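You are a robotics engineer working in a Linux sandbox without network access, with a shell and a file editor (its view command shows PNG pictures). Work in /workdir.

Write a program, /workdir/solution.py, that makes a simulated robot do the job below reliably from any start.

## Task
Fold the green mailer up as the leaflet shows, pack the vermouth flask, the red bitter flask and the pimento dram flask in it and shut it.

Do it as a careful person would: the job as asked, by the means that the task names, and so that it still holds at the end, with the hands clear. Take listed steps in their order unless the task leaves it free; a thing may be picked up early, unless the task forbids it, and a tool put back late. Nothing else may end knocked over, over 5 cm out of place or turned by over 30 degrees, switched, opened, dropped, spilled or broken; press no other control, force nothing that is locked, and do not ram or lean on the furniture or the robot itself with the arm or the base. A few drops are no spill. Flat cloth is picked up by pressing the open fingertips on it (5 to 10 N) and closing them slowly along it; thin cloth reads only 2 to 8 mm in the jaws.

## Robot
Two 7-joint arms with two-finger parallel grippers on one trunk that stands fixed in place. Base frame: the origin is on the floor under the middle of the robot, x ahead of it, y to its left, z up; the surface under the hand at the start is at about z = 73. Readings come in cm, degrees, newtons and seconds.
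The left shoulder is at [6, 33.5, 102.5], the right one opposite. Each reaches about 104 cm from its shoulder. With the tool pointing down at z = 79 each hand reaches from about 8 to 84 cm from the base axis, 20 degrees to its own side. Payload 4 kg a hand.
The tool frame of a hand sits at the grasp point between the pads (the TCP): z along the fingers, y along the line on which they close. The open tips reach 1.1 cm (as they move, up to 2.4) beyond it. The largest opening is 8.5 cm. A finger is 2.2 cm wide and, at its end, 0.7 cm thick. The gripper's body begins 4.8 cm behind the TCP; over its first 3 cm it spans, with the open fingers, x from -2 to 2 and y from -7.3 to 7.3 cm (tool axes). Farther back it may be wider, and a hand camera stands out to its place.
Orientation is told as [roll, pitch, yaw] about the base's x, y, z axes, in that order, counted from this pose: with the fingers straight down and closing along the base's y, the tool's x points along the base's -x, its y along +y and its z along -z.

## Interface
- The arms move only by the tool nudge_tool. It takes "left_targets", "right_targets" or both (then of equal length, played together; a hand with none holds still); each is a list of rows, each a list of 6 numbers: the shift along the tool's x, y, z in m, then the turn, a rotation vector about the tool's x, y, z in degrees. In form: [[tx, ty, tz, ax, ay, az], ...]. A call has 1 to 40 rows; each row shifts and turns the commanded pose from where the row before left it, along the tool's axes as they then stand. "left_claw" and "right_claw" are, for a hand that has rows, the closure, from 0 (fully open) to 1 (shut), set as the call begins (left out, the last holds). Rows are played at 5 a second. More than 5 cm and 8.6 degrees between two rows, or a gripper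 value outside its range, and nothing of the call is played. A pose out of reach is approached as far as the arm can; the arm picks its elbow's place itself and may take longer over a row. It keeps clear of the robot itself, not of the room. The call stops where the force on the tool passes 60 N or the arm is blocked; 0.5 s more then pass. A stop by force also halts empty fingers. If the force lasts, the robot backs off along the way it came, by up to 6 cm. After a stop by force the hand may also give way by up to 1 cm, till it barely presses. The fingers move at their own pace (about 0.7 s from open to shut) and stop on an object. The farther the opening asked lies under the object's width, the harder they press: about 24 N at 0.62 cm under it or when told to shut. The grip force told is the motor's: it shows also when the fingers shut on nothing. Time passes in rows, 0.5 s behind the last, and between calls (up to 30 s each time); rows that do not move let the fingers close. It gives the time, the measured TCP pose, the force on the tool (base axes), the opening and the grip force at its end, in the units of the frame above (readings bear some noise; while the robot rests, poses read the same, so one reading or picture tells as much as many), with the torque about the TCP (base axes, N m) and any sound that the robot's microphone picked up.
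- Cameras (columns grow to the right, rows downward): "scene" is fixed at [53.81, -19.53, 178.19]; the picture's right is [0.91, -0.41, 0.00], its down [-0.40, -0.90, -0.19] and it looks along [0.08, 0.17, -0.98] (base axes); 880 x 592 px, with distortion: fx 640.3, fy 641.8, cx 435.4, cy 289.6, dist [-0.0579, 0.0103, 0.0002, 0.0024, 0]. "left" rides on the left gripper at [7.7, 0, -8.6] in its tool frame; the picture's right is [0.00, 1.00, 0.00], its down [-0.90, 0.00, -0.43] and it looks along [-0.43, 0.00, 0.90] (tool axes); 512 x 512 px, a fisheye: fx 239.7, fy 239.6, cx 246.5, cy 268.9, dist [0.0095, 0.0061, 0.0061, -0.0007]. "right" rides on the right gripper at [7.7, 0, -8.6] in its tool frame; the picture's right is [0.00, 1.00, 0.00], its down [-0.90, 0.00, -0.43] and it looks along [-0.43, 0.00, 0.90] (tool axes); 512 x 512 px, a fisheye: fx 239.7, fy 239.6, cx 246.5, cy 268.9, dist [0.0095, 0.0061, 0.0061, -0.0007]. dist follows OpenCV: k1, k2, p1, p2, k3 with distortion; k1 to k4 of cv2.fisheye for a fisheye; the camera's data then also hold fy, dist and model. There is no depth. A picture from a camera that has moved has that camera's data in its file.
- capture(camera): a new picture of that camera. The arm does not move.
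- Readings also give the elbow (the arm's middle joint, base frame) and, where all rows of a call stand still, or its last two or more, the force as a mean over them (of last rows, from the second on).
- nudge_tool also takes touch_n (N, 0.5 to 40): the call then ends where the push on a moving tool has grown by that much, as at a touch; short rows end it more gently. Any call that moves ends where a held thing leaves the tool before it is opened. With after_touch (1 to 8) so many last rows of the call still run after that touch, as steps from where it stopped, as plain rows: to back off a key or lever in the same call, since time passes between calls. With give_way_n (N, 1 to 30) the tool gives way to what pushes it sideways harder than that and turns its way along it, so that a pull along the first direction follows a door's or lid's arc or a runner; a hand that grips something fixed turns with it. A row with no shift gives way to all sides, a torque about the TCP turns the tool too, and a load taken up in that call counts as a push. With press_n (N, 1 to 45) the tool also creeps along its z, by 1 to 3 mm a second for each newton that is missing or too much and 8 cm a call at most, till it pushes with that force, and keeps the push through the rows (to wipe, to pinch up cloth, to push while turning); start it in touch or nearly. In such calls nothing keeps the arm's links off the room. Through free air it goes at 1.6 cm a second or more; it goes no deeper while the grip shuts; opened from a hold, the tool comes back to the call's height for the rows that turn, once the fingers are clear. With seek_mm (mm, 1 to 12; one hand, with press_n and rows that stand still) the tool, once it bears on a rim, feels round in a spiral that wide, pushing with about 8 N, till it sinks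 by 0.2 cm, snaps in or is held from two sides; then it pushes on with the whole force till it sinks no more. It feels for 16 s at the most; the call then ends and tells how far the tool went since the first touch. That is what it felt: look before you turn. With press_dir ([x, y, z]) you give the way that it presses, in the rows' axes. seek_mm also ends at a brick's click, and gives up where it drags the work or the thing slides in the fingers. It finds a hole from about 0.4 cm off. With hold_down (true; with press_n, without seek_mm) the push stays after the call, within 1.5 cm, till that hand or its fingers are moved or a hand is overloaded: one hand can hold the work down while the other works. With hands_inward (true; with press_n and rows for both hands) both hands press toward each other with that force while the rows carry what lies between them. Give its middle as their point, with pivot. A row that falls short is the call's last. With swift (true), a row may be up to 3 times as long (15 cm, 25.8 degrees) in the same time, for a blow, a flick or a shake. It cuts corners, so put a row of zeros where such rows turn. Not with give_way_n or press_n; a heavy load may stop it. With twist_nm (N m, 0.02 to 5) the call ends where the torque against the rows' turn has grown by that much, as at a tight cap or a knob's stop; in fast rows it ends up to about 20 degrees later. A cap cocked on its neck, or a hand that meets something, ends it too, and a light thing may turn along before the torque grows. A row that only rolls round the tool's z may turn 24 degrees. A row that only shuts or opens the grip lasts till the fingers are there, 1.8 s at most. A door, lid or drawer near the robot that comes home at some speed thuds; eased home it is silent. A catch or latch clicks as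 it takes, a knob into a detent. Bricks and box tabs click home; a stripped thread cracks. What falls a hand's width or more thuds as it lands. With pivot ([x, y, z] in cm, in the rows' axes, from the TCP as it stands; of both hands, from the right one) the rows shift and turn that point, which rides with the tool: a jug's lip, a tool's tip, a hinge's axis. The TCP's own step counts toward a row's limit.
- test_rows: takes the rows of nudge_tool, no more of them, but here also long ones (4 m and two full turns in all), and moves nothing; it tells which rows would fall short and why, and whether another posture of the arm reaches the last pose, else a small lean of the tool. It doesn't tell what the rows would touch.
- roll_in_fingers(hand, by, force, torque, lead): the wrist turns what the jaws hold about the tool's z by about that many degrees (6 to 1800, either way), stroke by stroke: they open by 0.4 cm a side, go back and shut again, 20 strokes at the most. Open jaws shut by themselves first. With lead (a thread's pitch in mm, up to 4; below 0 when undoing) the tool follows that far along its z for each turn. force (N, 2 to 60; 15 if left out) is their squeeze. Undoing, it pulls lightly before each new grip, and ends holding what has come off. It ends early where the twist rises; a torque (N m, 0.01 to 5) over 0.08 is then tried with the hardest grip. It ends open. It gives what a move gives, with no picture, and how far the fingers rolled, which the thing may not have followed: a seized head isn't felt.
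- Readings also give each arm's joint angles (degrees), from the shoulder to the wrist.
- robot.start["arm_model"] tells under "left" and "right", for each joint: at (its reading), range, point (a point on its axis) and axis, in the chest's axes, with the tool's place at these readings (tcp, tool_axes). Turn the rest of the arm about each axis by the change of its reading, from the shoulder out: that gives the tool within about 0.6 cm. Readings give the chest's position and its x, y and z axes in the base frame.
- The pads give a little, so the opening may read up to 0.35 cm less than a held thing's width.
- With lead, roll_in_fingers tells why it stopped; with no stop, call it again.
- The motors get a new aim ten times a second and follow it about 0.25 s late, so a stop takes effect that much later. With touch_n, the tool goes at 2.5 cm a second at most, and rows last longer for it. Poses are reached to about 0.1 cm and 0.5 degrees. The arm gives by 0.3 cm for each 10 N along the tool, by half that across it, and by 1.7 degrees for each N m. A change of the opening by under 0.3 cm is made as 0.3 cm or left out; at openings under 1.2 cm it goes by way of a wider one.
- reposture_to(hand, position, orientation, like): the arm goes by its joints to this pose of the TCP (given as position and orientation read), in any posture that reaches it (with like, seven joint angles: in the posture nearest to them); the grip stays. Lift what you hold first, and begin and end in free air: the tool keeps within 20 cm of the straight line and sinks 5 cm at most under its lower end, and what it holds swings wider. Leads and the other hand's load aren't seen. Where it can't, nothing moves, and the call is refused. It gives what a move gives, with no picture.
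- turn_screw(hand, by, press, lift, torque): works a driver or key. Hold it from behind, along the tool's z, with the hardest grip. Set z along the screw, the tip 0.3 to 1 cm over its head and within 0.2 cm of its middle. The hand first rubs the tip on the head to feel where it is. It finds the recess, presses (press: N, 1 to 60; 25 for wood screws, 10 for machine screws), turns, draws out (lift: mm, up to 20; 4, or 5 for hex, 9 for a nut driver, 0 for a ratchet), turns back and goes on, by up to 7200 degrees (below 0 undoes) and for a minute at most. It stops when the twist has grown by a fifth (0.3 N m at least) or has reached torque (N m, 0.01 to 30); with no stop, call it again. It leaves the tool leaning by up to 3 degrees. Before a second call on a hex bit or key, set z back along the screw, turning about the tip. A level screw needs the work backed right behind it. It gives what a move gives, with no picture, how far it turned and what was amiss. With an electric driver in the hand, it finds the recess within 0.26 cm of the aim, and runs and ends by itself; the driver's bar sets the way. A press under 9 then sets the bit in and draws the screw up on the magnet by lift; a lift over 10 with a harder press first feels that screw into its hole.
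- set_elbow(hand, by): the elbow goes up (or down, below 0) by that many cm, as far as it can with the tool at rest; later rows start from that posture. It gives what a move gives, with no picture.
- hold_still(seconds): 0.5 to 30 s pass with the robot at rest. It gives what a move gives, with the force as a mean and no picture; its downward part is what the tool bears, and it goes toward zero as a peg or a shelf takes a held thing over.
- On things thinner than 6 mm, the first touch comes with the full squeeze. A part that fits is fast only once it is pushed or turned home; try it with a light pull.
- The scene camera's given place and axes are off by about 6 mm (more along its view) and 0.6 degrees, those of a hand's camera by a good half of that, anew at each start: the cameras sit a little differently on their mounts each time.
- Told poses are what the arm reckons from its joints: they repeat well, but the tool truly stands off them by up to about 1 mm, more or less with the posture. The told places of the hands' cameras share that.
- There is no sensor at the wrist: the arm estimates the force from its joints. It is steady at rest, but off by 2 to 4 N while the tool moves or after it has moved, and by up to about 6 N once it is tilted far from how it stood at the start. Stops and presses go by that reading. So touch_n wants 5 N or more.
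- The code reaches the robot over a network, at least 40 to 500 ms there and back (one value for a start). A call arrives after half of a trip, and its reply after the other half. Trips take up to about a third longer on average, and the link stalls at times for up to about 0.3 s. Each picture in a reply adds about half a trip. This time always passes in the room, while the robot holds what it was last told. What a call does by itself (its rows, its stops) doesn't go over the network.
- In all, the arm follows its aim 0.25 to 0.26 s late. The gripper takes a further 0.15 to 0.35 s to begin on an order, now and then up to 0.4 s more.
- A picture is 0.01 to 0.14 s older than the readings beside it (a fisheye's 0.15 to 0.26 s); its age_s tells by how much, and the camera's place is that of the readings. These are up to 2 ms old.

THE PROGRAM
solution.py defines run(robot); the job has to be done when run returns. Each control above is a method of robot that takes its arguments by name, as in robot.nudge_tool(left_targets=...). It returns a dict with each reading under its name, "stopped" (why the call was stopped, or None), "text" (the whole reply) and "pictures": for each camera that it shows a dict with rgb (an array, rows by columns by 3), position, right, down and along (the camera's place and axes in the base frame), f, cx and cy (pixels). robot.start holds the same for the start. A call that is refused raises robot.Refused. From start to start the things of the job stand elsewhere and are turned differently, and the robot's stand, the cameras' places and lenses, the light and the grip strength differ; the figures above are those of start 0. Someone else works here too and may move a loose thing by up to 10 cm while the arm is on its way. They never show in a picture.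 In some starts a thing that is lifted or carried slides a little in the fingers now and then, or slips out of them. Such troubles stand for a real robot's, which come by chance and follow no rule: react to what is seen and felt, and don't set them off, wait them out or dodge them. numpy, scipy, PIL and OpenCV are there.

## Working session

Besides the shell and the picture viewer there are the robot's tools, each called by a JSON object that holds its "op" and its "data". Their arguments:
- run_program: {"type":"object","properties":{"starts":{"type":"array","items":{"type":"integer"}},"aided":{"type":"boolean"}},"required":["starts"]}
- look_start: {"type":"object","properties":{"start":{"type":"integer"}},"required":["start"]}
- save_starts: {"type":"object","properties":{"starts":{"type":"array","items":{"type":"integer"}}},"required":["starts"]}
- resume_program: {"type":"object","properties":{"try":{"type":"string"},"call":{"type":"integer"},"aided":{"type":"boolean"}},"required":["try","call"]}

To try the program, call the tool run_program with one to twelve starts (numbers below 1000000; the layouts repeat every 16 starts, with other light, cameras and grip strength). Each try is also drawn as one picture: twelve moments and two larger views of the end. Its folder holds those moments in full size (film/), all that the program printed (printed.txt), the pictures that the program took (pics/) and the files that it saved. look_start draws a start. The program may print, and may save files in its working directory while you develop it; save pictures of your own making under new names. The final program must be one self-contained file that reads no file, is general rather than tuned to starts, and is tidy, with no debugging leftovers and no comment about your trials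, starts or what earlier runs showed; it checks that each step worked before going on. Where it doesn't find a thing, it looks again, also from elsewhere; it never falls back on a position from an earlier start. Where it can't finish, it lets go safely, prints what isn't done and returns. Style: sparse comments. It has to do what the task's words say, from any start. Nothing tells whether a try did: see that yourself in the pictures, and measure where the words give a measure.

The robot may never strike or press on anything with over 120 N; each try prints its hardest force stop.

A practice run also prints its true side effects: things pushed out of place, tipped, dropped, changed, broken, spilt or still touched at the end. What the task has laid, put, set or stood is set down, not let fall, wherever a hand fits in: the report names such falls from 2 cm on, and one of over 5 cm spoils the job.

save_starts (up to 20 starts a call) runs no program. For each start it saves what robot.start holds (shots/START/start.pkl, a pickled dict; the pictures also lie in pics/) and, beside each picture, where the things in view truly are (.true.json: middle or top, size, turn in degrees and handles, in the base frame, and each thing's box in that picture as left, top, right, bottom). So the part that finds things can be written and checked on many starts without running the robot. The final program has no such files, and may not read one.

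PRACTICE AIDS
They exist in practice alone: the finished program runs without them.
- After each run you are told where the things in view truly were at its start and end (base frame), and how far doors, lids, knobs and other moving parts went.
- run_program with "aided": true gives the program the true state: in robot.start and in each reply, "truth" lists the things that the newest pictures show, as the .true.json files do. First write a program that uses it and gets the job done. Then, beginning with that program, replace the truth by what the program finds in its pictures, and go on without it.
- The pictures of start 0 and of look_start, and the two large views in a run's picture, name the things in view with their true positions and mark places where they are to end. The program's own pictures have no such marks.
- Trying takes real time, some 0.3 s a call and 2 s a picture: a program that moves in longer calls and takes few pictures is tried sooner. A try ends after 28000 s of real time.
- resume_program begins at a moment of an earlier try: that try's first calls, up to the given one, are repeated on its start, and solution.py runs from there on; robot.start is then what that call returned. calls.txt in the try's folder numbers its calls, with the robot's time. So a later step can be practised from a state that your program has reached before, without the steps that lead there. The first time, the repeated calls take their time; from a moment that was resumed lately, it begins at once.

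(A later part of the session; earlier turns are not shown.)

```bash
cd /workdir; cat dev/p4_job.py
```

```text
# ---------------------------------------------------------------- the job

CAMERAS = ("scene", "left", "right")
REST = {s: tip((20 * s, -2, 21), rot(X, 15) @ lean(s, 45, CAM_FRONT)) for s in SIDE}
WORK_AREA = mirrored([(12, -16), (12, -12), (28.5, -12), (28.5, 12), (18, 12), (18, 31)])
# Where the wrists come nearest to the shoulders and farthest from them.
WRISTS = {LEFT: [(-48, 9, 23), (-41, -10, 21), (-31, -11, 46), (-23, -6, 33)],
          RIGHT: [(2, 5, 55), (34, 25, 21), (44, 25, 29), (14, -14, 33), (43, -10, 22)]}
# Points that should lie over bare table, and how much each matters.
TABLE_NEEDED = np.array(
    [(x, y, 1) for x in range(-24, 25, 3) for y in np.arange(-8.5, 30) if y < 9 or -15 < x < 22]
    + [(x, y, 0.03) for x in range(28, 38) for y in range(-6, 20, 3)])
DRAG_SPOTS = mirrored([(0, -8), (12, -8.5), (18.5, 0), (12, 8.5), (10.7, 18.5), (0, 25)])
GRIP_AT = -0.8
GRIP_HEIGHT = 0.75
PACK_Y = 0.3
CLEAR_OF_LID = 26.5
LOW, OVER_WALLS = 3.2, 7.0


def placed(state, points):
    """Points given in the mailer's frame, in the base frame."""
    origin, turn = frame_of(state)
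    points = np.asarray(points, float)
    return origin + points @ turn.T[:points.shape[-1]]


def reach_margin(s, wrists):
    distance = np.linalg.norm(wrists - SHOULDER[s], axis=-1)
    return np.minimum(distance - 24, 72 - distance)


def drag_path(start, goal):
    """The blank turns at whichever end is nearer to the robot, clear of what stands behind."""
    near = min(start["x"], goal["x"])
    turn = (start["yaw"] - goal["yaw"] + 115) % 360 - 115
    stops = np.array([(start["x"], start["y"], goal["yaw"] + turn), (near, start["y"], goal["yaw"] + turn),
                      (near, goal["y"], goal["yaw"]), (goal["x"], goal["y"], goal["yaw"])])
    path = [stops[0]]
    for a, b in zip(stops, stops[1:]):
        path += list(np.linspace(a, b, 1 + math.ceil(np.max(np.abs(b - a) / (2, 2, 5))))[1:])
    return [{**start, "x": x, "y": y, "yaw": yaw} for x, y, yaw in path]


def drag_stroke(path, spots):
    """The two spots that the hands can follow farthest along the path, and that part of it."""
    tracks = np.array([placed(state, spots) for state in path]).swapaxes(0, 1)

    def merit(pair):
        left, right = tracks[pair[0]], tracks[pair[1]]
        margin = np.minimum.reduce([left[:, 1] - right[:, 1] - 19, np.minimum(left, right)[:, 0] - 26,
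                                    reach_margin(LEFT, left + 34 * Z), reach_margin(RIGHT, right + 34 * Z)])
        count = int(np.argmin(np.append(margin, -1) > 0))
        return count, np.linalg.norm(left[0] - right[0]) + min(margin[:max(count, 1)].min(), 5)

    pair = max(np.ndindex(len(tracks), len(tracks)), key=merit)
    return {LEFT: spots[pair[0]], RIGHT: spots[pair[1]]}, path[:merit(pair)[0]]


def jaws_at_wall(s, tilt, width, height, outer=9.95):
    """Jaws across a side wall, told by the outer fingertip."""
    cos, sin = cos_sin(tilt)
    return tip((s * (outer - cos * width / 2), 0, height + sin * width / 2),
               lean(s, tilt, CAM_FRONT), width)


def jaws_rolling(s, bend, tilt, along, width=5.2):
    """The inner fingertip on the inner wall, bent over so far; the other stays outside."""
    cos, sin = cos_sin(bend)
    off = 0.3 + 0.7 * max(cos_sin(bend + tilt)[0], 0)
    x, z = 9.55 - along * sin + off * cos, 5.8 + along * cos + off * sin
    cos, sin = cos_sin(tilt)
    return jaws_at_wall(s, tilt, width, z - width * sin, max(x + width * cos, 9.95))


def jaws_on_lid(angle, tilt, width):
    """The far fingertip on the lid, tipped forward so far; the near one reaches over the tuck."""
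    point = np.array([1, 5.85, 5.65]) + rot(X, angle) @ (0, 0.15, 8.15)
    return tip(point - rot(X, tilt) @ Y * width / 2, rot(X, tilt) @ CAM_IN[RIGHT], width)


class Job:
    def __init__(self, robot):
        self.robot, self.arms = robot, Arms(robot)
        self.mounts = {camera: np.zeros(6) for camera in CAMERAS}
        self.box = self.table = None
        self.site = {"x": 45, "y": 10, "yaw": -90}
        self.flasks, self.seen, self.snapped = {}, [], set()

    # ------------------------------------------------------------ looking

    def view(self, camera):
        return View(camera, self.robot.capture(camera=camera)["pictures"][camera], self.mounts)

    def views(self):
        return [self.view(camera) for camera in CAMERAS]

    def adopt(self, state):
        self.box = state
        self.arms.origin, self.arms.turn = frame_of(state)

    def rolled(self):
        return [s for s in SIDE if self.box[SIDE[s] + " outer"] > 80]

    def look(self, *guesses):
        """Updates the mailer's pose and creases and gives how far it has moved."""
        views, before = self.views(), self.box
        names = {name for guess in guesses for name in guess if not name.endswith(("top", "inner"))}
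        springy = ["lid"] if self.rolled() else ["front", "back", "lid"] if before["back"] > 40 else []
        spreads = {"x": 1, "y": 1, "yaw": 3, **dict.fromkeys(springy, 4), **dict.fromkeys(sorted(names), 6)}
        start = before
        for _ in range(2):
            states = [search(views, {**start, **guess}, dict.fromkeys(sorted(names), 25), pull=0.4)
                      for guess in (*guesses, {})]
            state, support = refine(views, max(states, key=lambda s: agreement(views, s)), spreads)
            if support > 0.8:
                break
            start = relocate(views, state)
        if support < 0.55:
            raise Failed("the mailer is not seen as expected")
        self.adopt(state)
        self.seen = views
        return math.hypot(state["x"] - before["x"], state["y"] - before["y"])

    def watch_flasks(self):
        lost = [kind for kind, found in self.flasks.items()
                if all(focus_flask(view, kind, found)[0] < 0.7 for view in self.seen)]
        if lost:
            self.flasks.update(find_flasks(self.seen, lost))

    def survey(self):
        """Finds the blank, the flasks and the room on the table."""
        self.arms.origin, self.arms.turn = frame_of(self.site)
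        views = [View(c, self.robot.start["pictures"][c], self.mounts) for c in CAMERAS]
        for spread, ahead in ((28, 0), (18, 10), (34, -6), (None, None)):
            state, support = find_blank(views)
            self.flasks = find_flasks(views, FLASKS)
            if support > 0.8 and (len(self.flasks) == len(FLASKS) or spread is None):
                break
            if spread is None:
                raise Failed("the flat mailer is not found")
            self.arms.travel_both({s: [tip((s * spread, ahead, 30), CAM_FRONT)] * 2 for s in SIDE})
            views = self.views()
        self.adopt(state)
        self.table = open_table(views, state)
        self.choose_site()

    def site_cost(self, site):
        """Small where both hands reach all round the mailer and the table is bare."""
        def bare(points):
            column, row = np.clip(cells(placed(site, points)), 0, np.array(ROOM.shape[1::-1]) - 1).T
            return self.table[row, column] > 0

        margin = min(reach_margin(s, placed(site, WRISTS[s])).min() for s in SIDE)
        inner, outer = bare([(0, -10), (0, -13.5)])
        return (TABLE_NEEDED[:, 2] @ ~bare(TABLE_NEEDED[:, :2]) + max(4.5 - margin, 0) ** 2
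                + (0 if outer else 12 if inner else 5) + 0.15 * abs(wrap(site["yaw"] + 90))
                + 0.25 * abs(site["y"] - 13))

    def choose_site(self):
        sites = [{"x": x, "y": y, "yaw": yaw}
                 for x in np.arange(36, 58, 0.5) for y in range(4, 19) for yaw in (-90, -95, -100)]
        self.site = min(sites, key=self.site_cost)

    def calibrate(self):
        """Fits each camera's mount to the flat blank, seen with the hands turned three ways."""
        views = [self.view("scene")]
        for path_of in (lambda s: [tip((17 * s, 4, 21), lean(s, 25, CAM_IN[s]))] * 2,
                        lambda s: [tip((16 * s, -2, 22), CAM_BACK)] * 2,
                        lambda s: [tip((18 * s, -2, 22), CAM_IN[s]), REST[s], REST[s]]):
            self.arms.travel_both({s: path_of(s) for s in SIDE}, 0)
            views += [self.view(side) for side in SIDE.values()]
        state, support = refine(views, self.box, {"x": 1, "y": 1, "yaw": 3}, calibrate=True)
        if support < 0.9:
            raise Failed("the views of the blank disagree")
        self.adopt(state)

    # ------------------------------------------------------------ between steps

    def at_site(self, pose):
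        """A pose told as if the mailer stood at its site."""
        origin, turn = frame_of(self.site)
        return self.arms.local((origin + turn @ pose[0], turn @ pose[1]))

    def rest(self, s, *via):
        self.arms.travel(s, [*via, self.at_site(REST[s]), self.at_site(REST[s])])

    def stand_up(self, s, height):
        point, turn = self.arms.pose(s)
        upright = turn[2, 2] < -0.93
        if point[2] < height or not upright:
            point[2] = max(point[2], height)
            self.arms.travel(s, [(point, turn if upright else self.at_site(tip(point, CAM_FRONT))[1])])

    def rest_upright(self, s):
        """To rest from any upright pose in free air."""
        self.arms.travel(s, self.arms.spin_to(s, self.at_site(tip((20 * s, -4, 22), CAM_FRONT))))
        self.rest(s)

    def withdraw(self):
        """Takes both hands clear from wherever they are."""
        for s in (RIGHT, LEFT):
            self.arms.aim[s] = self.arms.measured(s)
            point, turn = pose = self.arms.pose(s)
            if gap(pose, self.at_site(REST[s]))[0] < 2:
                continue
            if 0.2 < self.arms.width(s) < 4.5:
                self.arms.play({s: [pose] * 3}, {s: self.arms.width(s) + 1.5})
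            self.arms.play({s: [shifted(pose, Z - 6 * turn[:, 2])]}, {})
            self.arms.aim[s] = self.arms.measured(s)
            point = self.arms.pose(s)[0]
            high = np.array([point[0], point[1], max(point[2], 25)])
            self.arms.play({s: [(high, turn)]}, {})
            self.arms.aim[s] = self.arms.measured(s)
            try:
                (self.rest_upright if turn[2, 2] < -0.93 else self.rest)(s)
            except Failed:
                self.arms.reposture(s)
                self.rest_upright(s)

    def attempt(self, what, act, guesses, done, tries=3):
        """Does a step and looks at the result, again if need be."""
        for attempt in range(tries):
            if done():
                return
            try:
                self.keep_in_place()
                act(attempt)
            except Failed as trouble:
                print(f"{what}: {trouble}")
                self.withdraw()
            self.look(*guesses)
        if not done():
            raise Failed(f"could not {what}")

    def pin(self, s, x, y, turn, above=8, *guesses):
        """Holds the card to the table with the shut fingers."""
        low = CARD + 1.1 * abs(turn[2, 0]) + 0.7 * abs(turn[2, 1])
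        self.arms.move(s, [tip((x, y, low + z), turn) for z in (above, 0.4)], 0)
        self.arms.press(s, tip((x, y, low + 0.1), turn), 35, hold_down=True)
        self.check_still(*guesses)

    def check_still(self, *guesses):
        if self.look(*guesses) > 1.2:
            raise Failed("the mailer has been moved")

    def unpin(self, s, way):
        self.arms.let_up(s)
        self.rest(s, shifted(self.arms.pose(s), way))

    def pin_base(self, s):
        turn = lean(s, 35, CAM_IN[s])
        self.arms.travel(s, [tip((14 * s, -3, 16), turn), tip((4 * s, -2, 13), turn)], 0)
        self.pin(s, 2 * s, -1, turn, above=6)

    def unpin_base(self, s):
        self.unpin(s, np.array([6 * s, -2, 12]))

    # ------------------------------------------------------------ making room

    def misplaced(self, slack):
        if not self.rolled():
            return self.site_cost(self.box) > self.site_cost(self.site) + slack
        return (self.box["left wing"] < 20
                and max(abs(self.box["x"] - self.site["x"]), abs(self.box["y"] - self.site["y"]),
                        abs(wrap(self.box["yaw"] - self.site["yaw"])) / 4) > 4.5)

    def keep_in_place(self, slack=25):
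        """Clears the work area and brings the mailer to the site unless it stands well enough."""
        self.watch_flasks()
        self.clear_way()
        for _ in range(5):
            if not self.misplaced(slack):
                break
            slack = 3
            try:
                (self.drag_by_wall if self.rolled() else self.drag)()
            except Failed as trouble:
                print(f"move the mailer: {trouble}")
                self.withdraw()
            self.look()

    def drag(self):
        """Slides the mailer toward the site under a finger of each hand."""
        arms, spots = self.arms, DRAG_SPOTS
        if self.box["back"] > 10:
            spots = [(18.5 * s, 0) if self.box[SIDE[s] + " outer"] < 10 else (5 * s, -1) for s in SIDE]
        spots, path = drag_stroke(drag_path(self.box, self.site), spots)
        if len(path) < 2:
            raise Failed("the mailer is out of reach")

        def touching(s, state, height=0.0):
            return arms.local(tip(placed(state, (*spots[s], CARD + height)), rot(Z, -90) @ CAM_FRONT))

        arms.travel_both({s: [touching(s, path[0], z) for z in (22, 12)] for s in SIDE}, 0)
        self.check_still()
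        arms.travel_both({s: [touching(s, path[0], 0.5)] for s in SIDE})
        for states in (path[:1] * 5, path + path[-1:]):
            arms.move_both({s: [touching(s, state) for state in states] for s in SIDE}, press_n=10)
        self.adopt(path[-1])
        arms.travel_both({s: [shifted(arms.pose(s), z * Z) for z in (1, 18)] for s in SIDE})
        arms.travel_both({s: [self.at_site(REST[s])] * 2 for s in SIDE})

    def drag_by_wall(self):
        """Slides the box to the site by its finished right wall."""
        arms, s = self.arms, RIGHT
        path = drag_path(self.box, self.site)
        point, turn = grip = tip((9.45 * s, -2, 3.6), rot(X, 15) @ CAM_FRONT, 1)
        away = -10 * turn[:, 2]
        arms.travel(s, [shifted(grip, away + 8 * s * X), shifted(grip, away)], 3.4)
        self.check_still()
        arms.move(s, [grip])
        arms.move(s, [grip] * 4, 0)
        arms.move(s, [arms.local((placed(state, point), frame_of(state)[1] @ turn)) for state in path])
        self.adopt(path[-1])
        arms.move(s, [grip] * 3, 3.4)
        self.rest(s, shifted(grip, away), shifted(grip, away + 8 * s * X))

    def keep_out(self):
        """Distance of each cell of the table from where the mailer and the hands will pass."""
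        mask = np.max([footprint(state) for state in drag_path(self.box, self.site)], axis=0)
        cv2.fillPoly(mask, [cells(placed(self.site, WORK_AREA))], 1)
        return clearance(mask == 0)

    def clear_way(self):
        room = self.keep_out()
        for kind in sorted(self.flasks, key=lambda k: -self.flasks[k][1][1]):
            _, middle, heading = self.flasks[kind]
< truncated lines 329-582 >
...8)
        self.arms.move(RIGHT, [behind(a) for a in np.linspace(140, 55, 12)])
        self.rest(RIGHT, shifted(self.arms.pose(RIGHT), 16 * X + 2 * Y + 3 * Z))
        self.unpin(LEFT, np.array([-8, 0, 4]))

    def fold_front_wall(self, attempt):
        turn = rot(X, 8) @ lean(RIGHT, 10, CAM_BACK)

        def pushing(angle):
            cos, sin = cos_sin(angle)
            radius = 5.4 if angle <= 90 else 3.8
            z = np.interp(angle, (15, 56, 90, 91, 130), (-1, -1.2, -1.6, 0, 0.15))
            corner = np.array([-3, -5.9 - radius * cos - 0.15 * sin, z + 0.15 + radius * sin - 0.15 * cos])
            return tip(corner - 1.1 * turn[:, 0], turn)

        holder = lean(LEFT, 55, CAM_FRONT)
        self.arms.travel(LEFT, [tip((-20, 0, 12), holder), tip((-13, 2.5, 7), holder)], 0)
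        self.pin(LEFT, -8, 2.5, holder, above=3)
        self.to_front()
        if self.box["front"] < 10:
            self.lift_edge(RIGHT, CAM_BACK, np.array([-4.7, -5.9, 0]), -Y, 5.5, 0.55, 50, 0,
                           push=(12, 14, 10)[attempt])
            self.look({"front": 14})
        if self.box["front"] > 8:
            self.arms.travel(RIGHT, [shifted(pushing(15), -1.5 * Y)], 0)
            self.arms.move(RIGHT, [pushing(a) for a in (*np.linspace(15, 90, 8), 100, 112, 124, 135, 138)])
            self.arms.wait(8)
            self.arms.move(RIGHT, [pushing(a) for a in np.linspace(135, 55, 8)])
        self.from_front()
        self.unpin(LEFT, np.array([-12, -2, 8]))

    def sweep(self, s, turn, crease, toward, radius, angles):
        """Shut fingers behind a flap with an upright crease, folding it toward +Y or -Y."""
        path = []
        for angle in angles:
            cos, sin = cos_sin(angle)
            reach = np.interp(angle, (80, 95), (radius, radius - 0.35))
            path.append(tip(crease + reach * np.array([s * cos, toward * sin, 0])
                            + 0.15 * np.array([s * sin, -toward * cos, 0])
                            - toward * 1.1 * np.clip(4 * cos, -1, 1) * Y, turn))
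        return path

    def fold_ears(self, s, attempt):
        turn = lean(s, 55, CAM_FRONT)
        self.pin_base(-s)
        self.arms.travel(s, [tip((22 * s, -6, 10), turn)], 0)
        for wall, toward in (("front", 1), ("back", -1)):
            out = 5.9 + 2.2 / math.tan(math.radians(np.clip(self.box[wall], 64, 78) - 1))
            crease = np.array([9.9 * s, -toward * out, 2.2])
            entry = self.sweep(s, turn, crease, toward, 4, [-25])[0]
            self.arms.travel(s, [shifted(entry, 4 * s * X + Z), entry])
            self.arms.move(s, self.sweep(s, turn, crease, toward, 4, np.linspace(-15, 160, 14)))
            self.arms.wait(6)
            self.arms.move(s, self.sweep(s, turn, crease, toward, 4, np.linspace(150, 70, 5))
                           + [tip((17.5 * s, 0, 3), turn)])
        self.rest(s)
        self.unpin_base(-s)

    def raise_side(self, s, start, top):
        def under(angle):
            cos, sin = cos_sin(angle)
            return tip((s * (10.35 + 10.3 * cos), 0, 10.3 * sin - 0.4),
                       lean(s, np.interp(angle, (18, 45), (43, 55)), CAM_FRONT))

        entry = under(start)
        self.arms.travel(s, [shifted(entry, 5 * s * X + 3 * Z), shifted(entry, 3 * s * X - Z)], 0)
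        self.arms.move(s, [shifted(entry, -Z)] + [under(a) for a in np.linspace(start, top, 9)])
        return under

    def lift_side(self, s, attempt):
        """Gives the side flap a set, so that a finger can get behind it."""
        self.pin_base(-s)
        if self.box[SIDE[s] + " outer"] < 15:
            self.arms.travel(s, [tip((23 * s, 0, 14), CAM_IN[s])], 5.6)
            self.lift_edge(s, CAM_IN[s], 9.8 * s * X, s * X, 11.9, 1.2, 65, (0.5, 0.8, 0.3)[attempt], 5.6)
        under = self.raise_side(s, 18, 92)
        self.arms.wait(2)
        self.rest(s, under(60), under(35), shifted(under(35), 4 * s * X))
        self.unpin_base(-s)

    def pin_ears(self, s):
        """Drawing the ears of one end together holds the front and back walls just short of upright."""
        def astride(width, x, z):
            return tip((x * s, 0.15, z), CAM_IN[s], width)

        self.arms.travel(s, [shifted(astride(JAWS, 13, 13), -2 * Y)], JAWS)
        for stages in (((6.8, 9.4, 5.2), (5.2, 9.1, 4.9)), ((6.8, 9.4, 5.2),)):
            self.arms.move(s, [astride(self.arms.width(s), 9.6, 7.5)])
            self.arms.move(s, [astride(JAWS, 9.6, 7.5)] * 3 + [astride(JAWS, 9.6, 5.5)], JAWS)
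            for width, x, z in stages:
                self.arms.move(s, [astride(width, x, z)] * 2, width)
        self.arms.press(s, self.arms.pose(s), 14, hold_down=True)
        if self.look({"front": 87, "back": 87}) > 1.2 or min(self.box["front"], self.box["back"]) < 80:
            raise Failed("the walls are not held upright")

    def roll_side(self, s):
        """Rolls the side wall over the ears."""
        arms = self.arms
        start = max(self.box[SIDE[s] + " outer"] - 12, 18)
        stages = [(15, 48, 4.8), (30, 41, 4.8), (45, 35, 4.8), (70, 33, 4.2), (90, 27, 4.2)]
        if self.box[SIDE[s] + " inner"] < 20:
            self.raise_side(s, start, 80)
            behind = jaws_rolling(s, 0, 55, 4.6)
            arms.move(s, [shifted(behind, 2.2 * s * X)] * 3 + [behind], 5.2)
        else:
            # A wall that has sprung back is bent already: the outer finger stands it up again.
            path = [jaws_at_wall(s, 58, 5.2, 4.4 * sin, 9.95 + 4.4 * cos)
                    for cos, sin in map(cos_sin, np.linspace(min(start, 45), 90, 6))]
            arms.travel(s, [shifted(path[0], 10 * s * X + 3 * Z)], 5.2)
            arms.move(s, path)
            stages = stages[3:]
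        arms.move(s, [jaws_rolling(s, *stage) for stage in stages])
        arms.move(s, [jaws_rolling(s, 92, 27, 2.3, 3.1)], 3.1)
        arms.move(s, [jaws_rolling(s, 115, 18, 2.5, 3.1), jaws_at_wall(s, 5, 3.1, 4)])

    def rolling_guesses(self, s):
        names = [f"{SIDE[s]} {name}" for name in ("outer", "top", "inner")]
        return {**dict.fromkeys(names, 90), "back": 88}, dict(zip(names, (52, 52, 64)))

    def snap_tabs(self, s):
        """Pinches the inner wall to the outer and drives its tabs down into the base."""
        arms, clicks = self.arms, self.arms.clicks
        arms.move(s, [jaws_at_wall(s, 0, 3.1, z) for z in (2.6, 0.9, 0.9)] + [jaws_at_wall(s, 0, 2, 1.1)])
        for _ in range(3):
            arms.move(s, [jaws_at_wall(s, 0, w, z)
                          for w, z in ((1.6, 1.3), (1.2, 1.5), *[(0.95, 1.8)] * 3)], 0)
            for z in (0.6, 0, -0.5):
                if arms.clicks > clicks or arms.play({s: [jaws_at_wall(s, 0, 0.95, z)] * 2}, {}):
                    break
            arms.move(s, [jaws_at_wall(s, 0, 1.4, 1.2)] * 3, 1.7)
            if arms.clicks > clicks:
                break
        # A wall that has not caught would wedge itself between half-open jaws.
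        arms.move(s, [tip((10 * s, 0, 1.6), CAM_FRONT, JAWS)] * 4, JAWS)
        arms.travel(s, [shifted(arms.pose(s), 9 * Z)])
        self.look(*self.rolling_guesses(s))
        if s not in self.rolled():
            return
        arms.travel(s, [tip((9.45 * s, 0, z), CAM_FRONT) for z in (9.5, 9, 8, 7.5, 6.4)], 0)
        arms.press(s, tip((9.45 * s, 0, 6), CAM_FRONT), 35)
        arms.wait(3)
        arms.let_up(s)
        if arms.clicks > clicks:
            self.snapped.add(s)

    def finish_side(self, s, attempt):
        (self.pin_base if -s in self.snapped else self.pin_ears)(-s)
        if s in self.rolled():
            self.arms.travel(s, [jaws_at_wall(s, 0, 3.1, z) for z in (14, 7)], 3.1)
        else:
            self.roll_side(s)
        self.snap_tabs(s)
        self.rest(s, shifted(self.arms.pose(s), 4 * Z))
        self.unpin(-s, np.array([-6 * s, -2, 12]))

    # ------------------------------------------------------------ shutting

    def pin_wall(self, s, y=-2.5):
        turn = lean(s, 42, CAM_FRONT)
        self.arms.travel(s, [tip((16 * s, -5, 13), turn)]
                         + [tip((9.1 * s, y, z), turn) for z in (8.5, 6.8)], 0)
        self.arms.press(s, tip((9.1 * s, y, 6.4), turn), 22, hold_down=True)
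        self.check_still()

    def unpin_wall(self, s):
        self.unpin(s, np.array([10 * s, -2, 6]))

    def fold_wing(self, s, attempt):
        turn, crease = lean(s, 70, CAM_FRONT), np.array([8.95 * s, 5.9, 10.3])
        self.pin_wall(-s)
        entry = self.sweep(s, turn, crease, -1, 3.6, [-35])[0]
        self.arms.travel(s, [tip((19 * s, 0, 12), turn), shifted(entry, 5 * s * X + Z), entry], 0)
        path = self.sweep(s, turn, crease, -1, 3.6, np.linspace(-15, 157 + 4 * attempt + s, 14))
        self.arms.move(s, [shifted(pose, y * Y) for pose, y in zip(path, np.linspace(-0.3, 0.7, 14))])
        self.arms.wait(6)
        self.rest(s, *self.sweep(s, turn, crease, -1, 3.6, np.linspace(150, 70, 5)),
                  tip((17.5 * s, 0, 11), turn))
        self.unpin_wall(-s)

    def lid_top(self):
        """The middle of the crease between lid and tuck."""
        hinge = np.array([0, 5.9, 0.15]) + rot(X, self.box["back"]) @ (5.5 * Y)
        return hinge + rot(X, self.box["back"] + self.box["lid"]) @ (11.45 * Y)

    def fold_tuck(self, attempt):
        """Turns the tuck over in a pinch from the side. It keeps spring enough to hold the lid shut."""
        arms, side_on = self.arms, lean(RIGHT, 72, CAM_IN[RIGHT])
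        self.pin_wall(LEFT)
        crease = self.lid_top()
        start = self.box["back"] + self.box["lid"] + self.box["tuck"] - 90

        def pinching(angle, x=5.4):
            return tip(crease + rot(X, angle) @ (x, 0, 2.9), rot(X, angle) @ side_on, 0.3)

        arms.travel(RIGHT, [tip((20, 0, 19), lean(RIGHT, 65, rot(Z, -45) @ CAM_FRONT)),
                            pinching(start, 16), pinching(start)], 5.1)
        arms.move(RIGHT, [pinching(start)] * 4, 0)
        arms.move(RIGHT, [pinching(a) for a in np.linspace(start, 118, 17)])
        arms.wait(5)
        arms.move(RIGHT, [pinching(a) for a in np.linspace(112, 72, 7)])
        arms.move(RIGHT, [pinching(72)] * 3, 2.1)
        self.rest(RIGHT, pinching(72, 18), tip((21, -2, 20), lean(RIGHT, 55, rot(Z, -45) @ CAM_FRONT)))
        self.unpin_wall(LEFT)

    def enter_tuck(self):
        """Squeezes the tuck toward the lid and swings both down till it is behind the front wall."""
        arms = self.arms
        self.pin_wall(LEFT, -5.1)
        start = self.box["back"] + self.box["lid"] - 90
        ajar = max(start + 2, 48)
        entry = jaws_on_lid(start - 7, 0, JAWS)
        arms.travel(RIGHT, [tip((18, 0, 25), CAM_IN[RIGHT]), shifted(entry, 9 * Z), entry], JAWS)
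        arms.move(RIGHT, [jaws_on_lid(a, min(ajar - 62, 0) * (a / ajar) ** 3, JAWS)
                          for a in np.linspace(start, ajar, 9)])
        for tilt, width in ((62, 7.4), (62, 6.3), (60, 5.2), (54, 4.6), (48, 4), (42, 3.3)):
            arms.move(RIGHT, [jaws_on_lid(ajar, ajar - tilt, width)] * 2, width)
        arms.move(RIGHT, [jaws_on_lid(a, a - 42, 3.3) for a in np.linspace(ajar, 73, 9)])
        self.unpin_wall(LEFT)
        self.look({"lid": 72, "tuck": 108}, {"lid": 72, "tuck": 65})
        if self.box["tuck"] < 88:
            raise Failed("the tuck has not gone in")
        for tilt, width in ((25, 3.9), (18, 4.4)):
            arms.move(RIGHT, [jaws_on_lid(74, tilt, width)] * 2, width)
        arms.move(RIGHT, [jaws_on_lid(a, tilt, 4.4) for a, tilt in ((76, 6), (79, 0), (83, -5), (87, -5))])

    def shut_lid(self, attempt):
        arms = self.arms
        if self.box["lid"] > 70 and lid_angle(self.seen, self.box):
            arms.travel(RIGHT, [tip((16, -3, 19), CAM_IN[RIGHT])]
                        + [shifted(jaws_on_lid(87, -5, 4.4), z * Z) for z in (9, 4.5, 3, 1.5, 0)], 4.4)
        else:
            self.enter_tuck()
        arms.play({RIGHT: [jaws_on_lid(99 + 4 * attempt, -5, 4.4)]}, {}, step=0.3, touch_n=15 + 8 * attempt)
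        arms.wait(2)
        self.rest(RIGHT, *(shifted(arms.pose(RIGHT), z * Z) for z in (0.5, 1, 3, 6, 16)))

    def is_shut(self):
        return self.box["lid"] > 70 and (lid_angle(self.seen, self.box) or 0) >= 89

    # ------------------------------------------------------------ the whole

    def prepare(self):
        self.survey()
        for s in SIDE:
            self.arms.reposture(s)
            self.rest_upright(s)
        if self.site_cost(self.box) < self.site_cost(self.site) + 3:
            self.site = {key: self.box[key] for key in self.site}
        self.look()
        self.keep_in_place(3)
        self.calibrate()

    def steps(self):
        def angle(name):
            return self.box[name]

        def ears(s):
            names = [f"{SIDE[s]} {wall} ear" for wall in ("front", "back")]
            self.attempt(f"fold the {SIDE[s]} ears in", lambda n: self.fold_ears(s, n),
                         [{names[0]: 90, names[1]: 90, "front": 70, "back": 70}],
                         lambda: min(map(angle, names)) > 50)

        def side(s):
            outer, top, inner = (f"{SIDE[s]} {name}" for name in ("outer", "top", "inner"))
            self.attempt(f"raise the {SIDE[s]} wall", lambda n: self.lift_side(s, n),
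                         [{outer: 45}], lambda: angle(outer) > 25)
            self.attempt(f"roll the {SIDE[s]} wall in", lambda n: self.finish_side(s, n),
                         self.rolling_guesses(s), lambda: s in self.rolled() and s in self.snapped)
            self.box.update({outer: 89.5, top: 90, inner: 90, "front": 90, "back": 89},
                            **{f"{SIDE[s]} {wall} ear": 90 for wall in ("front", "back")})

        def wing(s):
            name = SIDE[s] + " wing"
            self.attempt(f"fold the {SIDE[s]} wing in", lambda n: self.fold_wing(s, n),
                         [{name: 95}], lambda: angle(name) > 84)

        return [
            self.prepare,
            lambda: self.attempt("fold the back wall up", self.fold_back_wall,
                                 [{"back": 77}], lambda: angle("back") > 62),
            lambda: self.attempt("fold the front wall up", self.fold_front_wall,
                                 [{"front": 77}, {"front": 14}], lambda: angle("front") > 62),
            lambda: ears(LEFT), lambda: ears(RIGHT),
            lambda: side(RIGHT), lambda: side(LEFT),
            self.pack,
            lambda: wing(LEFT),
            lambda: self.attempt("fold the tuck", self.fold_tuck,
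                                 [{"tuck": 68}], lambda: angle("tuck") > 45),
            lambda: wing(RIGHT),
            lambda: self.attempt("shut the lid", self.shut_lid,
                                 [{"lid": 90, "tuck": 90}, {"lid": 50, "tuck": 70}], self.is_shut),
        ]


def run(robot):
    job = Job(robot)
    try:
        for step in job.steps():
            step()
    except (Failed, robot.Refused) as trouble:
        print(f"Not done: {trouble}")
        job.withdraw()
```

```bash
cd /workdir; sed -n 325,590p dev/p4_job.py
```

```text
    def clear_way(self):
        room = self.keep_out()
        for kind in sorted(self.flasks, key=lambda k: -self.flasks[k][1][1]):
            _, middle, heading = self.flasks[kind]
            column, row = cells(middle + np.outer((-2.3, 2.3), rot(Z, heading)[:, 0])).T
            if room[row, column].min() < 2.8:
                self.carry(kind, self.park)
        if gap(self.arms.pose(RIGHT), self.at_site(REST[RIGHT]))[0] > 2:
            self.stand_up(RIGHT, 20)
            self.rest_upright(RIGHT)

    # ------------------------------------------------------------ flasks

    def route(self, goal, middle=60):
        """A path for the upright right hand that keeps its camera off the raised lid."""
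        path = self.arms.spin_to(RIGHT, goal, middle)
        if self.box["back"] > 40:
            for point, _ in path[:-1]:
                point[0] = max(point[0], CLEAR_OF_LID)
        return path

    def grip_pose(self, middle, heading, height=0.0):
        """The right hand on a flask whose cap points away from the hand's camera."""
        point = middle + GRIP_AT * rot(Z, heading)[:, 0]
        point[2] = TABLE + GRIP_HEIGHT + height
        return self.arms.local(tip(point, rot(Z, heading - 90) @ CAM_FRONT, 4))

    def seek(self, kind):
        """Looks for a flask with all cameras, from several places."""
        for place in (None, (34, 4, 28), (22, 14, 28), (34, -6, 28), (10, -6, 30)):
            if place:
                self.arms.travel(RIGHT, self.arms.spin_to(RIGHT, self.at_site(tip(place, CAM_FRONT))), JAWS)
            found = find_flasks(self.views(), [kind])
            if found:
                self.flasks.update(found)
                return
            self.stand_up(RIGHT, 28)
        raise Failed(f"the {kind} flask is not found")

    def take(self, kind):
        arms = self.arms
        self.stand_up(RIGHT, 12)
        for _ in range(5):
            if kind not in self.flasks:
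                self.seek(kind)
            _, middle, heading = self.flasks.pop(kind)
            above = self.grip_pose(middle, heading, 7)
            arms.travel(RIGHT, self.route(shifted(above, 3 * Z), 0) + [above] * 2, 6.6)
            plane = grid(middle + FLASK_TOP * Z, np.eye(3), (16, 16), 0.4)
            self.flasks.update(find_flasks([self.view("right")], [kind], plane))
            if kind in self.flasks:
                distance, angle = gap(above, self.grip_pose(*self.flasks[kind][1:], 7))
                if distance < 1.5 and angle < 15:
                    break
        else:
            raise Failed(f"the {kind} flask is not where it was seen")
        grip = self.grip_pose(*self.flasks[kind][1:])
        arms.move(RIGHT, [shifted(grip, 2.2 * Z)])
        arms.move(RIGHT, [grip], step=1, touch_n=12)
        arms.move(RIGHT, [grip] * 4, 0)
        self.check_held()

    def holds_flask(self):
        return 3.4 < self.arms.width(RIGHT) < 4.4 and self.arms.reading(RIGHT, "grasp_force") > 8

    def check_held(self):
        if not self.holds_flask():
            raise Failed("the flask is not in the jaws")

    def haul(self, path):
        stopped = self.arms.play({RIGHT: path}, {}, resumes=0)
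        self.check_held()
        if stopped:
            raise Failed(f"the right hand was {stopped}")
        self.arms.settle(RIGHT)

    def lift_flask(self):
        point, turn = self.arms.pose(RIGHT)
        near_walls = self.box["back"] > 40 and abs(point[0]) < 16 and abs(point[1]) < 12
        height = GRIP_HEIGHT + tip_depth(4) + (OVER_WALLS + CARD if near_walls else LOW)
        self.haul([(np.array([*point[:2], height]), turn)])
        return height - GRIP_HEIGHT - tip_depth(4)

    def set_down(self, pose, width):
        """Lowers the flask from 2 cm above till it bears, and lets go."""
        arms = self.arms
        for force in (6, 14):
            arms.play({RIGHT: [shifted(pose, -0.7 * Z)]}, {}, step=0.4, resumes=0, touch_n=force)
            self.check_held()
            left = arms.pose(RIGHT)[0][2] - pose[0][2]
            if left < 0.5:
                break
        if left > 1.5:
            raise Failed("something lies under the flask")
        pose = arms.pose(RIGHT)
        arms.move(RIGHT, [pose] * 2, width)
        arms.travel(RIGHT, [shifted(pose, 10 * Z)])

    def park(self, kind):
        middle = self.arms.measured(RIGHT)[0]
        others = np.ones(ROOM.shape[:2], np.uint8)
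        for other, (_, at, heading) in self.flasks.items():
            if other != kind:
                ends = cells(at + np.outer((-2.3, 2.3), rot(Z, heading)[:, 0]))
                cv2.line(others, tuple(ends[0]), tuple(ends[1]), 0)
        room = np.minimum.reduce([self.keep_out() - 4, clearance(others) - 8, clearance(self.table) - 4.5])
        room = cv2.erode(room, np.ones((1, 11), np.uint8))
        reach = np.linalg.norm(ROOM[..., :2] - SHOULDER[RIGHT][:2], axis=2)
        room = np.minimum.reduce([room, reach - 29, 65 - reach, 10 - ROOM[..., 1]])
        cost = np.linalg.norm(ROOM - middle, axis=2) - 30 * np.minimum(room, 0) - 3 * np.minimum(room, 1.5)
        spot = ROOM[np.unravel_index(cost.argmin(), cost.shape)]
        goal = self.grip_pose(spot, 0)
        self.haul(self.route(shifted(goal, self.lift_flask() * Z)) + [shifted(goal, 2 * Z)])
        self.set_down(goal, 6)
        self.flasks[kind] = (1, spot, 0)

    def carry(self, kind, put):
        for _ in range(4):
            try:
                self.take(kind)
                return put(kind)
            except Failed as trouble:
                print(f"{kind} flask: {trouble}")
                self.flasks.pop(kind, None)
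                if self.holds_flask():
                    self.park(kind)
                self.withdraw()
                self.look()
        raise Failed(f"could not move the {kind} flask")

    def slid_in_hand(self, kind):
        """How far the held flask sits from its due place, toward its cap."""
        point, turn = self.arms.measured(RIGHT)
        ahead = -turn[:, 0]
        middle = point - GRIP_AT * ahead - (tip_depth(4) + GRIP_HEIGHT) * Z
        heading = math.degrees(math.atan2(ahead[1], ahead[0]))
        score, seen, _ = focus_flask(self.view("right"), kind, (0, middle, heading), 2)
        return (seen - middle) @ ahead if score > 0.7 else 0.0

    def stow(self, kind, x):
        goal = tip((x, PACK_Y + GRIP_AT, GRIP_HEIGHT + CARD), CAM_FRONT, 4)
        beside = shifted(goal, (CLEAR_OF_LID - x) * X - 2 * Y)
        self.haul(self.route(shifted(beside, (self.lift_flask() - CARD) * Z)))
        self.look()
        goal = shifted(goal, -np.clip(self.slid_in_hand(kind), -0.3, 1.5) * Y)
        self.haul([shifted(goal, (18 - x) * X - 2 * Y + LOW * Z), shifted(goal, (14 - x) * X - Y + OVER_WALLS * Z)]
                  + [shifted(goal, OVER_WALLS * Z)] * 2 + [shifted(goal, 2 * Z)])
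        self.set_down(goal, 4.4)
        del self.flasks[kind]

    def spread(self, x):
        """Pushes two flasks apart to make room for the third."""
        between = tip((x, PACK_Y + BODY, CARD + 0.5), CAM_FRONT)
        self.arms.travel(RIGHT, [shifted(between, 7 * Z), shifted(between, 2.6 * Z)], 0)
        self.arms.move(RIGHT, [between], step=1, touch_n=12)
        self.arms.move(RIGHT, [between] * 4, 4.35)
        self.arms.travel(RIGHT, [shifted(between, 10 * Z)])

    def packed(self):
        """Where across the box the flasks lie that are seen on its floor."""
        self.arms.travel(RIGHT, [tip((0, -1, 11), CAM_FRONT)] * 2, JAWS)
        plane = grid(self.arms.origin + (FLASK_TOP + CARD) * Z, np.eye(3), (13, 13), 0.4)
        found = find_flasks([self.view("right")], FLASKS, plane)
        places = {kind: self.arms.local((middle, np.eye(3)))[0] for kind, (_, middle, _) in found.items()}
        return {kind: x for kind, (x, y, _) in places.items() if abs(x) < 7.5 and abs(y) < 4}

    def pack(self):
        """Lays one flask to each side and the third between them."""
        self.keep_in_place()
        beside = tip((CLEAR_OF_LID, -2, 11), CAM_FRONT)
        self.arms.travel(RIGHT, [tip((18, -3, 14), CAM_FRONT)])
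        for _ in range(9):
            inside = self.packed()
            if len(inside) == len(FLASKS):
                return self.rest(RIGHT, tip((16, -3, 13), CAM_FRONT))
            xs = sorted(inside.values())
            if len(xs) == 2 and xs[1] - xs[0] < 10.4:
                self.spread(np.clip(np.mean(xs), -3, 3))
                continue
            x = np.mean(xs) if len(xs) == 2 else -3.8 * np.sign(xs[0]) if xs else -3.8
            self.arms.travel(RIGHT, [beside])
            self.carry(next(kind for kind in FLASKS if kind not in inside), lambda kind: self.stow(kind, x))
        raise Failed("could not pack the flasks")

    # ------------------------------------------------------------ folding

    def lift_edge(self, s, turn, crease, out, length, first, top, bite, width=5.0, push=None):
        """Lifts a flat flap: one fingertip rubs its edge up a little, the other slips under it."""
        along, span = np.cross(Z, out), width + 0.7

        def pose(edge, rubber, under, tilt=0):
            """The edge's height, and each fingertip's height and depth past the edge."""
            reach, slope = math.sqrt(length**2 - edge**2), math.tan(math.radians(tilt))
            a, b = (crease + out * (reach - depth - (edge - z) * slope) + Z * z + along * side * span / 2
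                    for side, (z, depth) in ((-1, rubber), (1, under)))
            y, z = unit(b - a), rot(along, tilt) @ -Z
            z = unit(z - y * (z @ y))
            y *= np.sign(y @ turn[:, 1])
            x = np.cross(y, z)
            return tip((a + b) / 2 + 1.1 * x * np.sign(x @ out), np.column_stack([x, y, z]), width)

        low = -0.05
        self.arms.travel(s, [pose(0, (z, -0.5), (z, -0.9)) for z in (6, 2)], width)
        self.arms.move(s, [pose(0, (z, depth), (z, depth - 0.4))
                           for z, depth in ((0.4, -0.5), (low, -0.3), (low, 0))])
        path = [pose(0, (low, bite), (low, -0.4))] * (3 if push else 2)
        path += [pose(z, (z, bite), (low, -0.4)) for z in (first / 2, first, first)]
        path += [pose(first, (first, a), (low, b)) for a, b in ((bite, 0), (bite, bite), (-0.3, bite))]
        for angle in np.linspace(math.degrees(math.asin(first / length)), top, 11)[1:]:
            edge = length * cos_sin(angle)[1]
            z = edge - np.interp(angle, (25, 45), (first, max(first, 1.3)))
            depth = bite * np.interp(angle, (15, 35), (1, 0.2))
            path.append(pose(edge, (z, np.interp(angle, (15, 30), (-0.3, depth))), (z, depth),
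                             np.interp(z, (0.1, 1.2), (0, 15))))
        if push:
            self.arms.move(s, path, press_n=push, press_dir=[*map(float, turn.T @ -out)])
            path = [self.arms.pose(s)]
        else:
            self.arms.move(s, path)
            path = [pose(z, (z - 1.3, 0), (z - 1.3, 0), 15)
                    for z in length * np.sin(np.radians(np.linspace(top, 17, 4)[1:]))]
        self.arms.travel(s, path + [shifted(path[-1], 3 * out)])

    def to_front(self):
        self.arms.travel(RIGHT, [tip((20, -8, 19), CAM_IN[RIGHT]), tip((12, -14, 12), CAM_BACK)])

    def from_front(self):
        self.rest(RIGHT, shifted(self.arms.pose(RIGHT), 12 * Z), tip((18, -9, 19), CAM_IN[RIGHT]))

    def break_back_crease(self, attempt):
        """Lifting the base against the held back wall leaves the lid standing off the table."""
        self.pin(LEFT, 4, 8.6, lean(LEFT, 35, CAM_IN[LEFT]))
        self.to_front()
        self.lift_edge(RIGHT, CAM_BACK, np.array([5, 5.9, 0]), -Y, 17.3, 1.6, 52,
                       (0.5, 0.8, 0.3)[attempt])
        self.arms.let_up(LEFT)
        self.from_front()
        self.rest(LEFT, shifted(self.arms.pose(LEFT), 14 * Z))

    def fold_back_wall(self, attempt):
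        turn = lean(RIGHT, 55, CAM_IN[RIGHT])

        def behind(angle, radius=18.0, x=6.0):
            cos, sin = cos_sin(angle)
            off = np.interp(angle, (0, 60, 90, 180), (2.7, 2, 1.25, 1.2))
            return tip((x, 5.9 + radius * cos + off * sin, 0.15 + radius * sin - off * cos), turn)

        if self.box["back"] < 10:
            self.break_back_crease(attempt)
        self.pin(LEFT, -8.3, -4.3, lean(LEFT, 58, CAM_IN[LEFT]), 14, {"back": 17})
        if self.box["back"] < 10:
            raise Failed("the lid has not come off the table")
        start = max(self.box["back"] - 4, 11)
        entry = behind(start, 19, 11)
        self.arms.travel(RIGHT, [shifted(entry, 10 * Z + 10 * X), shifted(entry, 2 * X + 0.5 * Z), entry], 0)
        self.arms.move(RIGHT, [behind(a, np.interp(a, (13, 40), (19, 18)), np.interp(a, (13, 40), (7, 6)))
                               for a in np.arange(start, 143, 8)] + [behind(143)])
        self.arms.wait(8)
        self.arms.move(RIGHT, [behind(a) for a in np.linspace(140, 55, 12)])
        self.rest(RIGHT, shifted(self.arms.pose(RIGHT), 16 * X + 2 * Y + 3 * Z))
        self.unpin(LEFT, np.array([-8, 0, 4]))

    def fold_front_wall(self, attempt):
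        turn = rot(X, 8) @ lean(RIGHT, 10, CAM_BACK)

        def pushing(angle):
```

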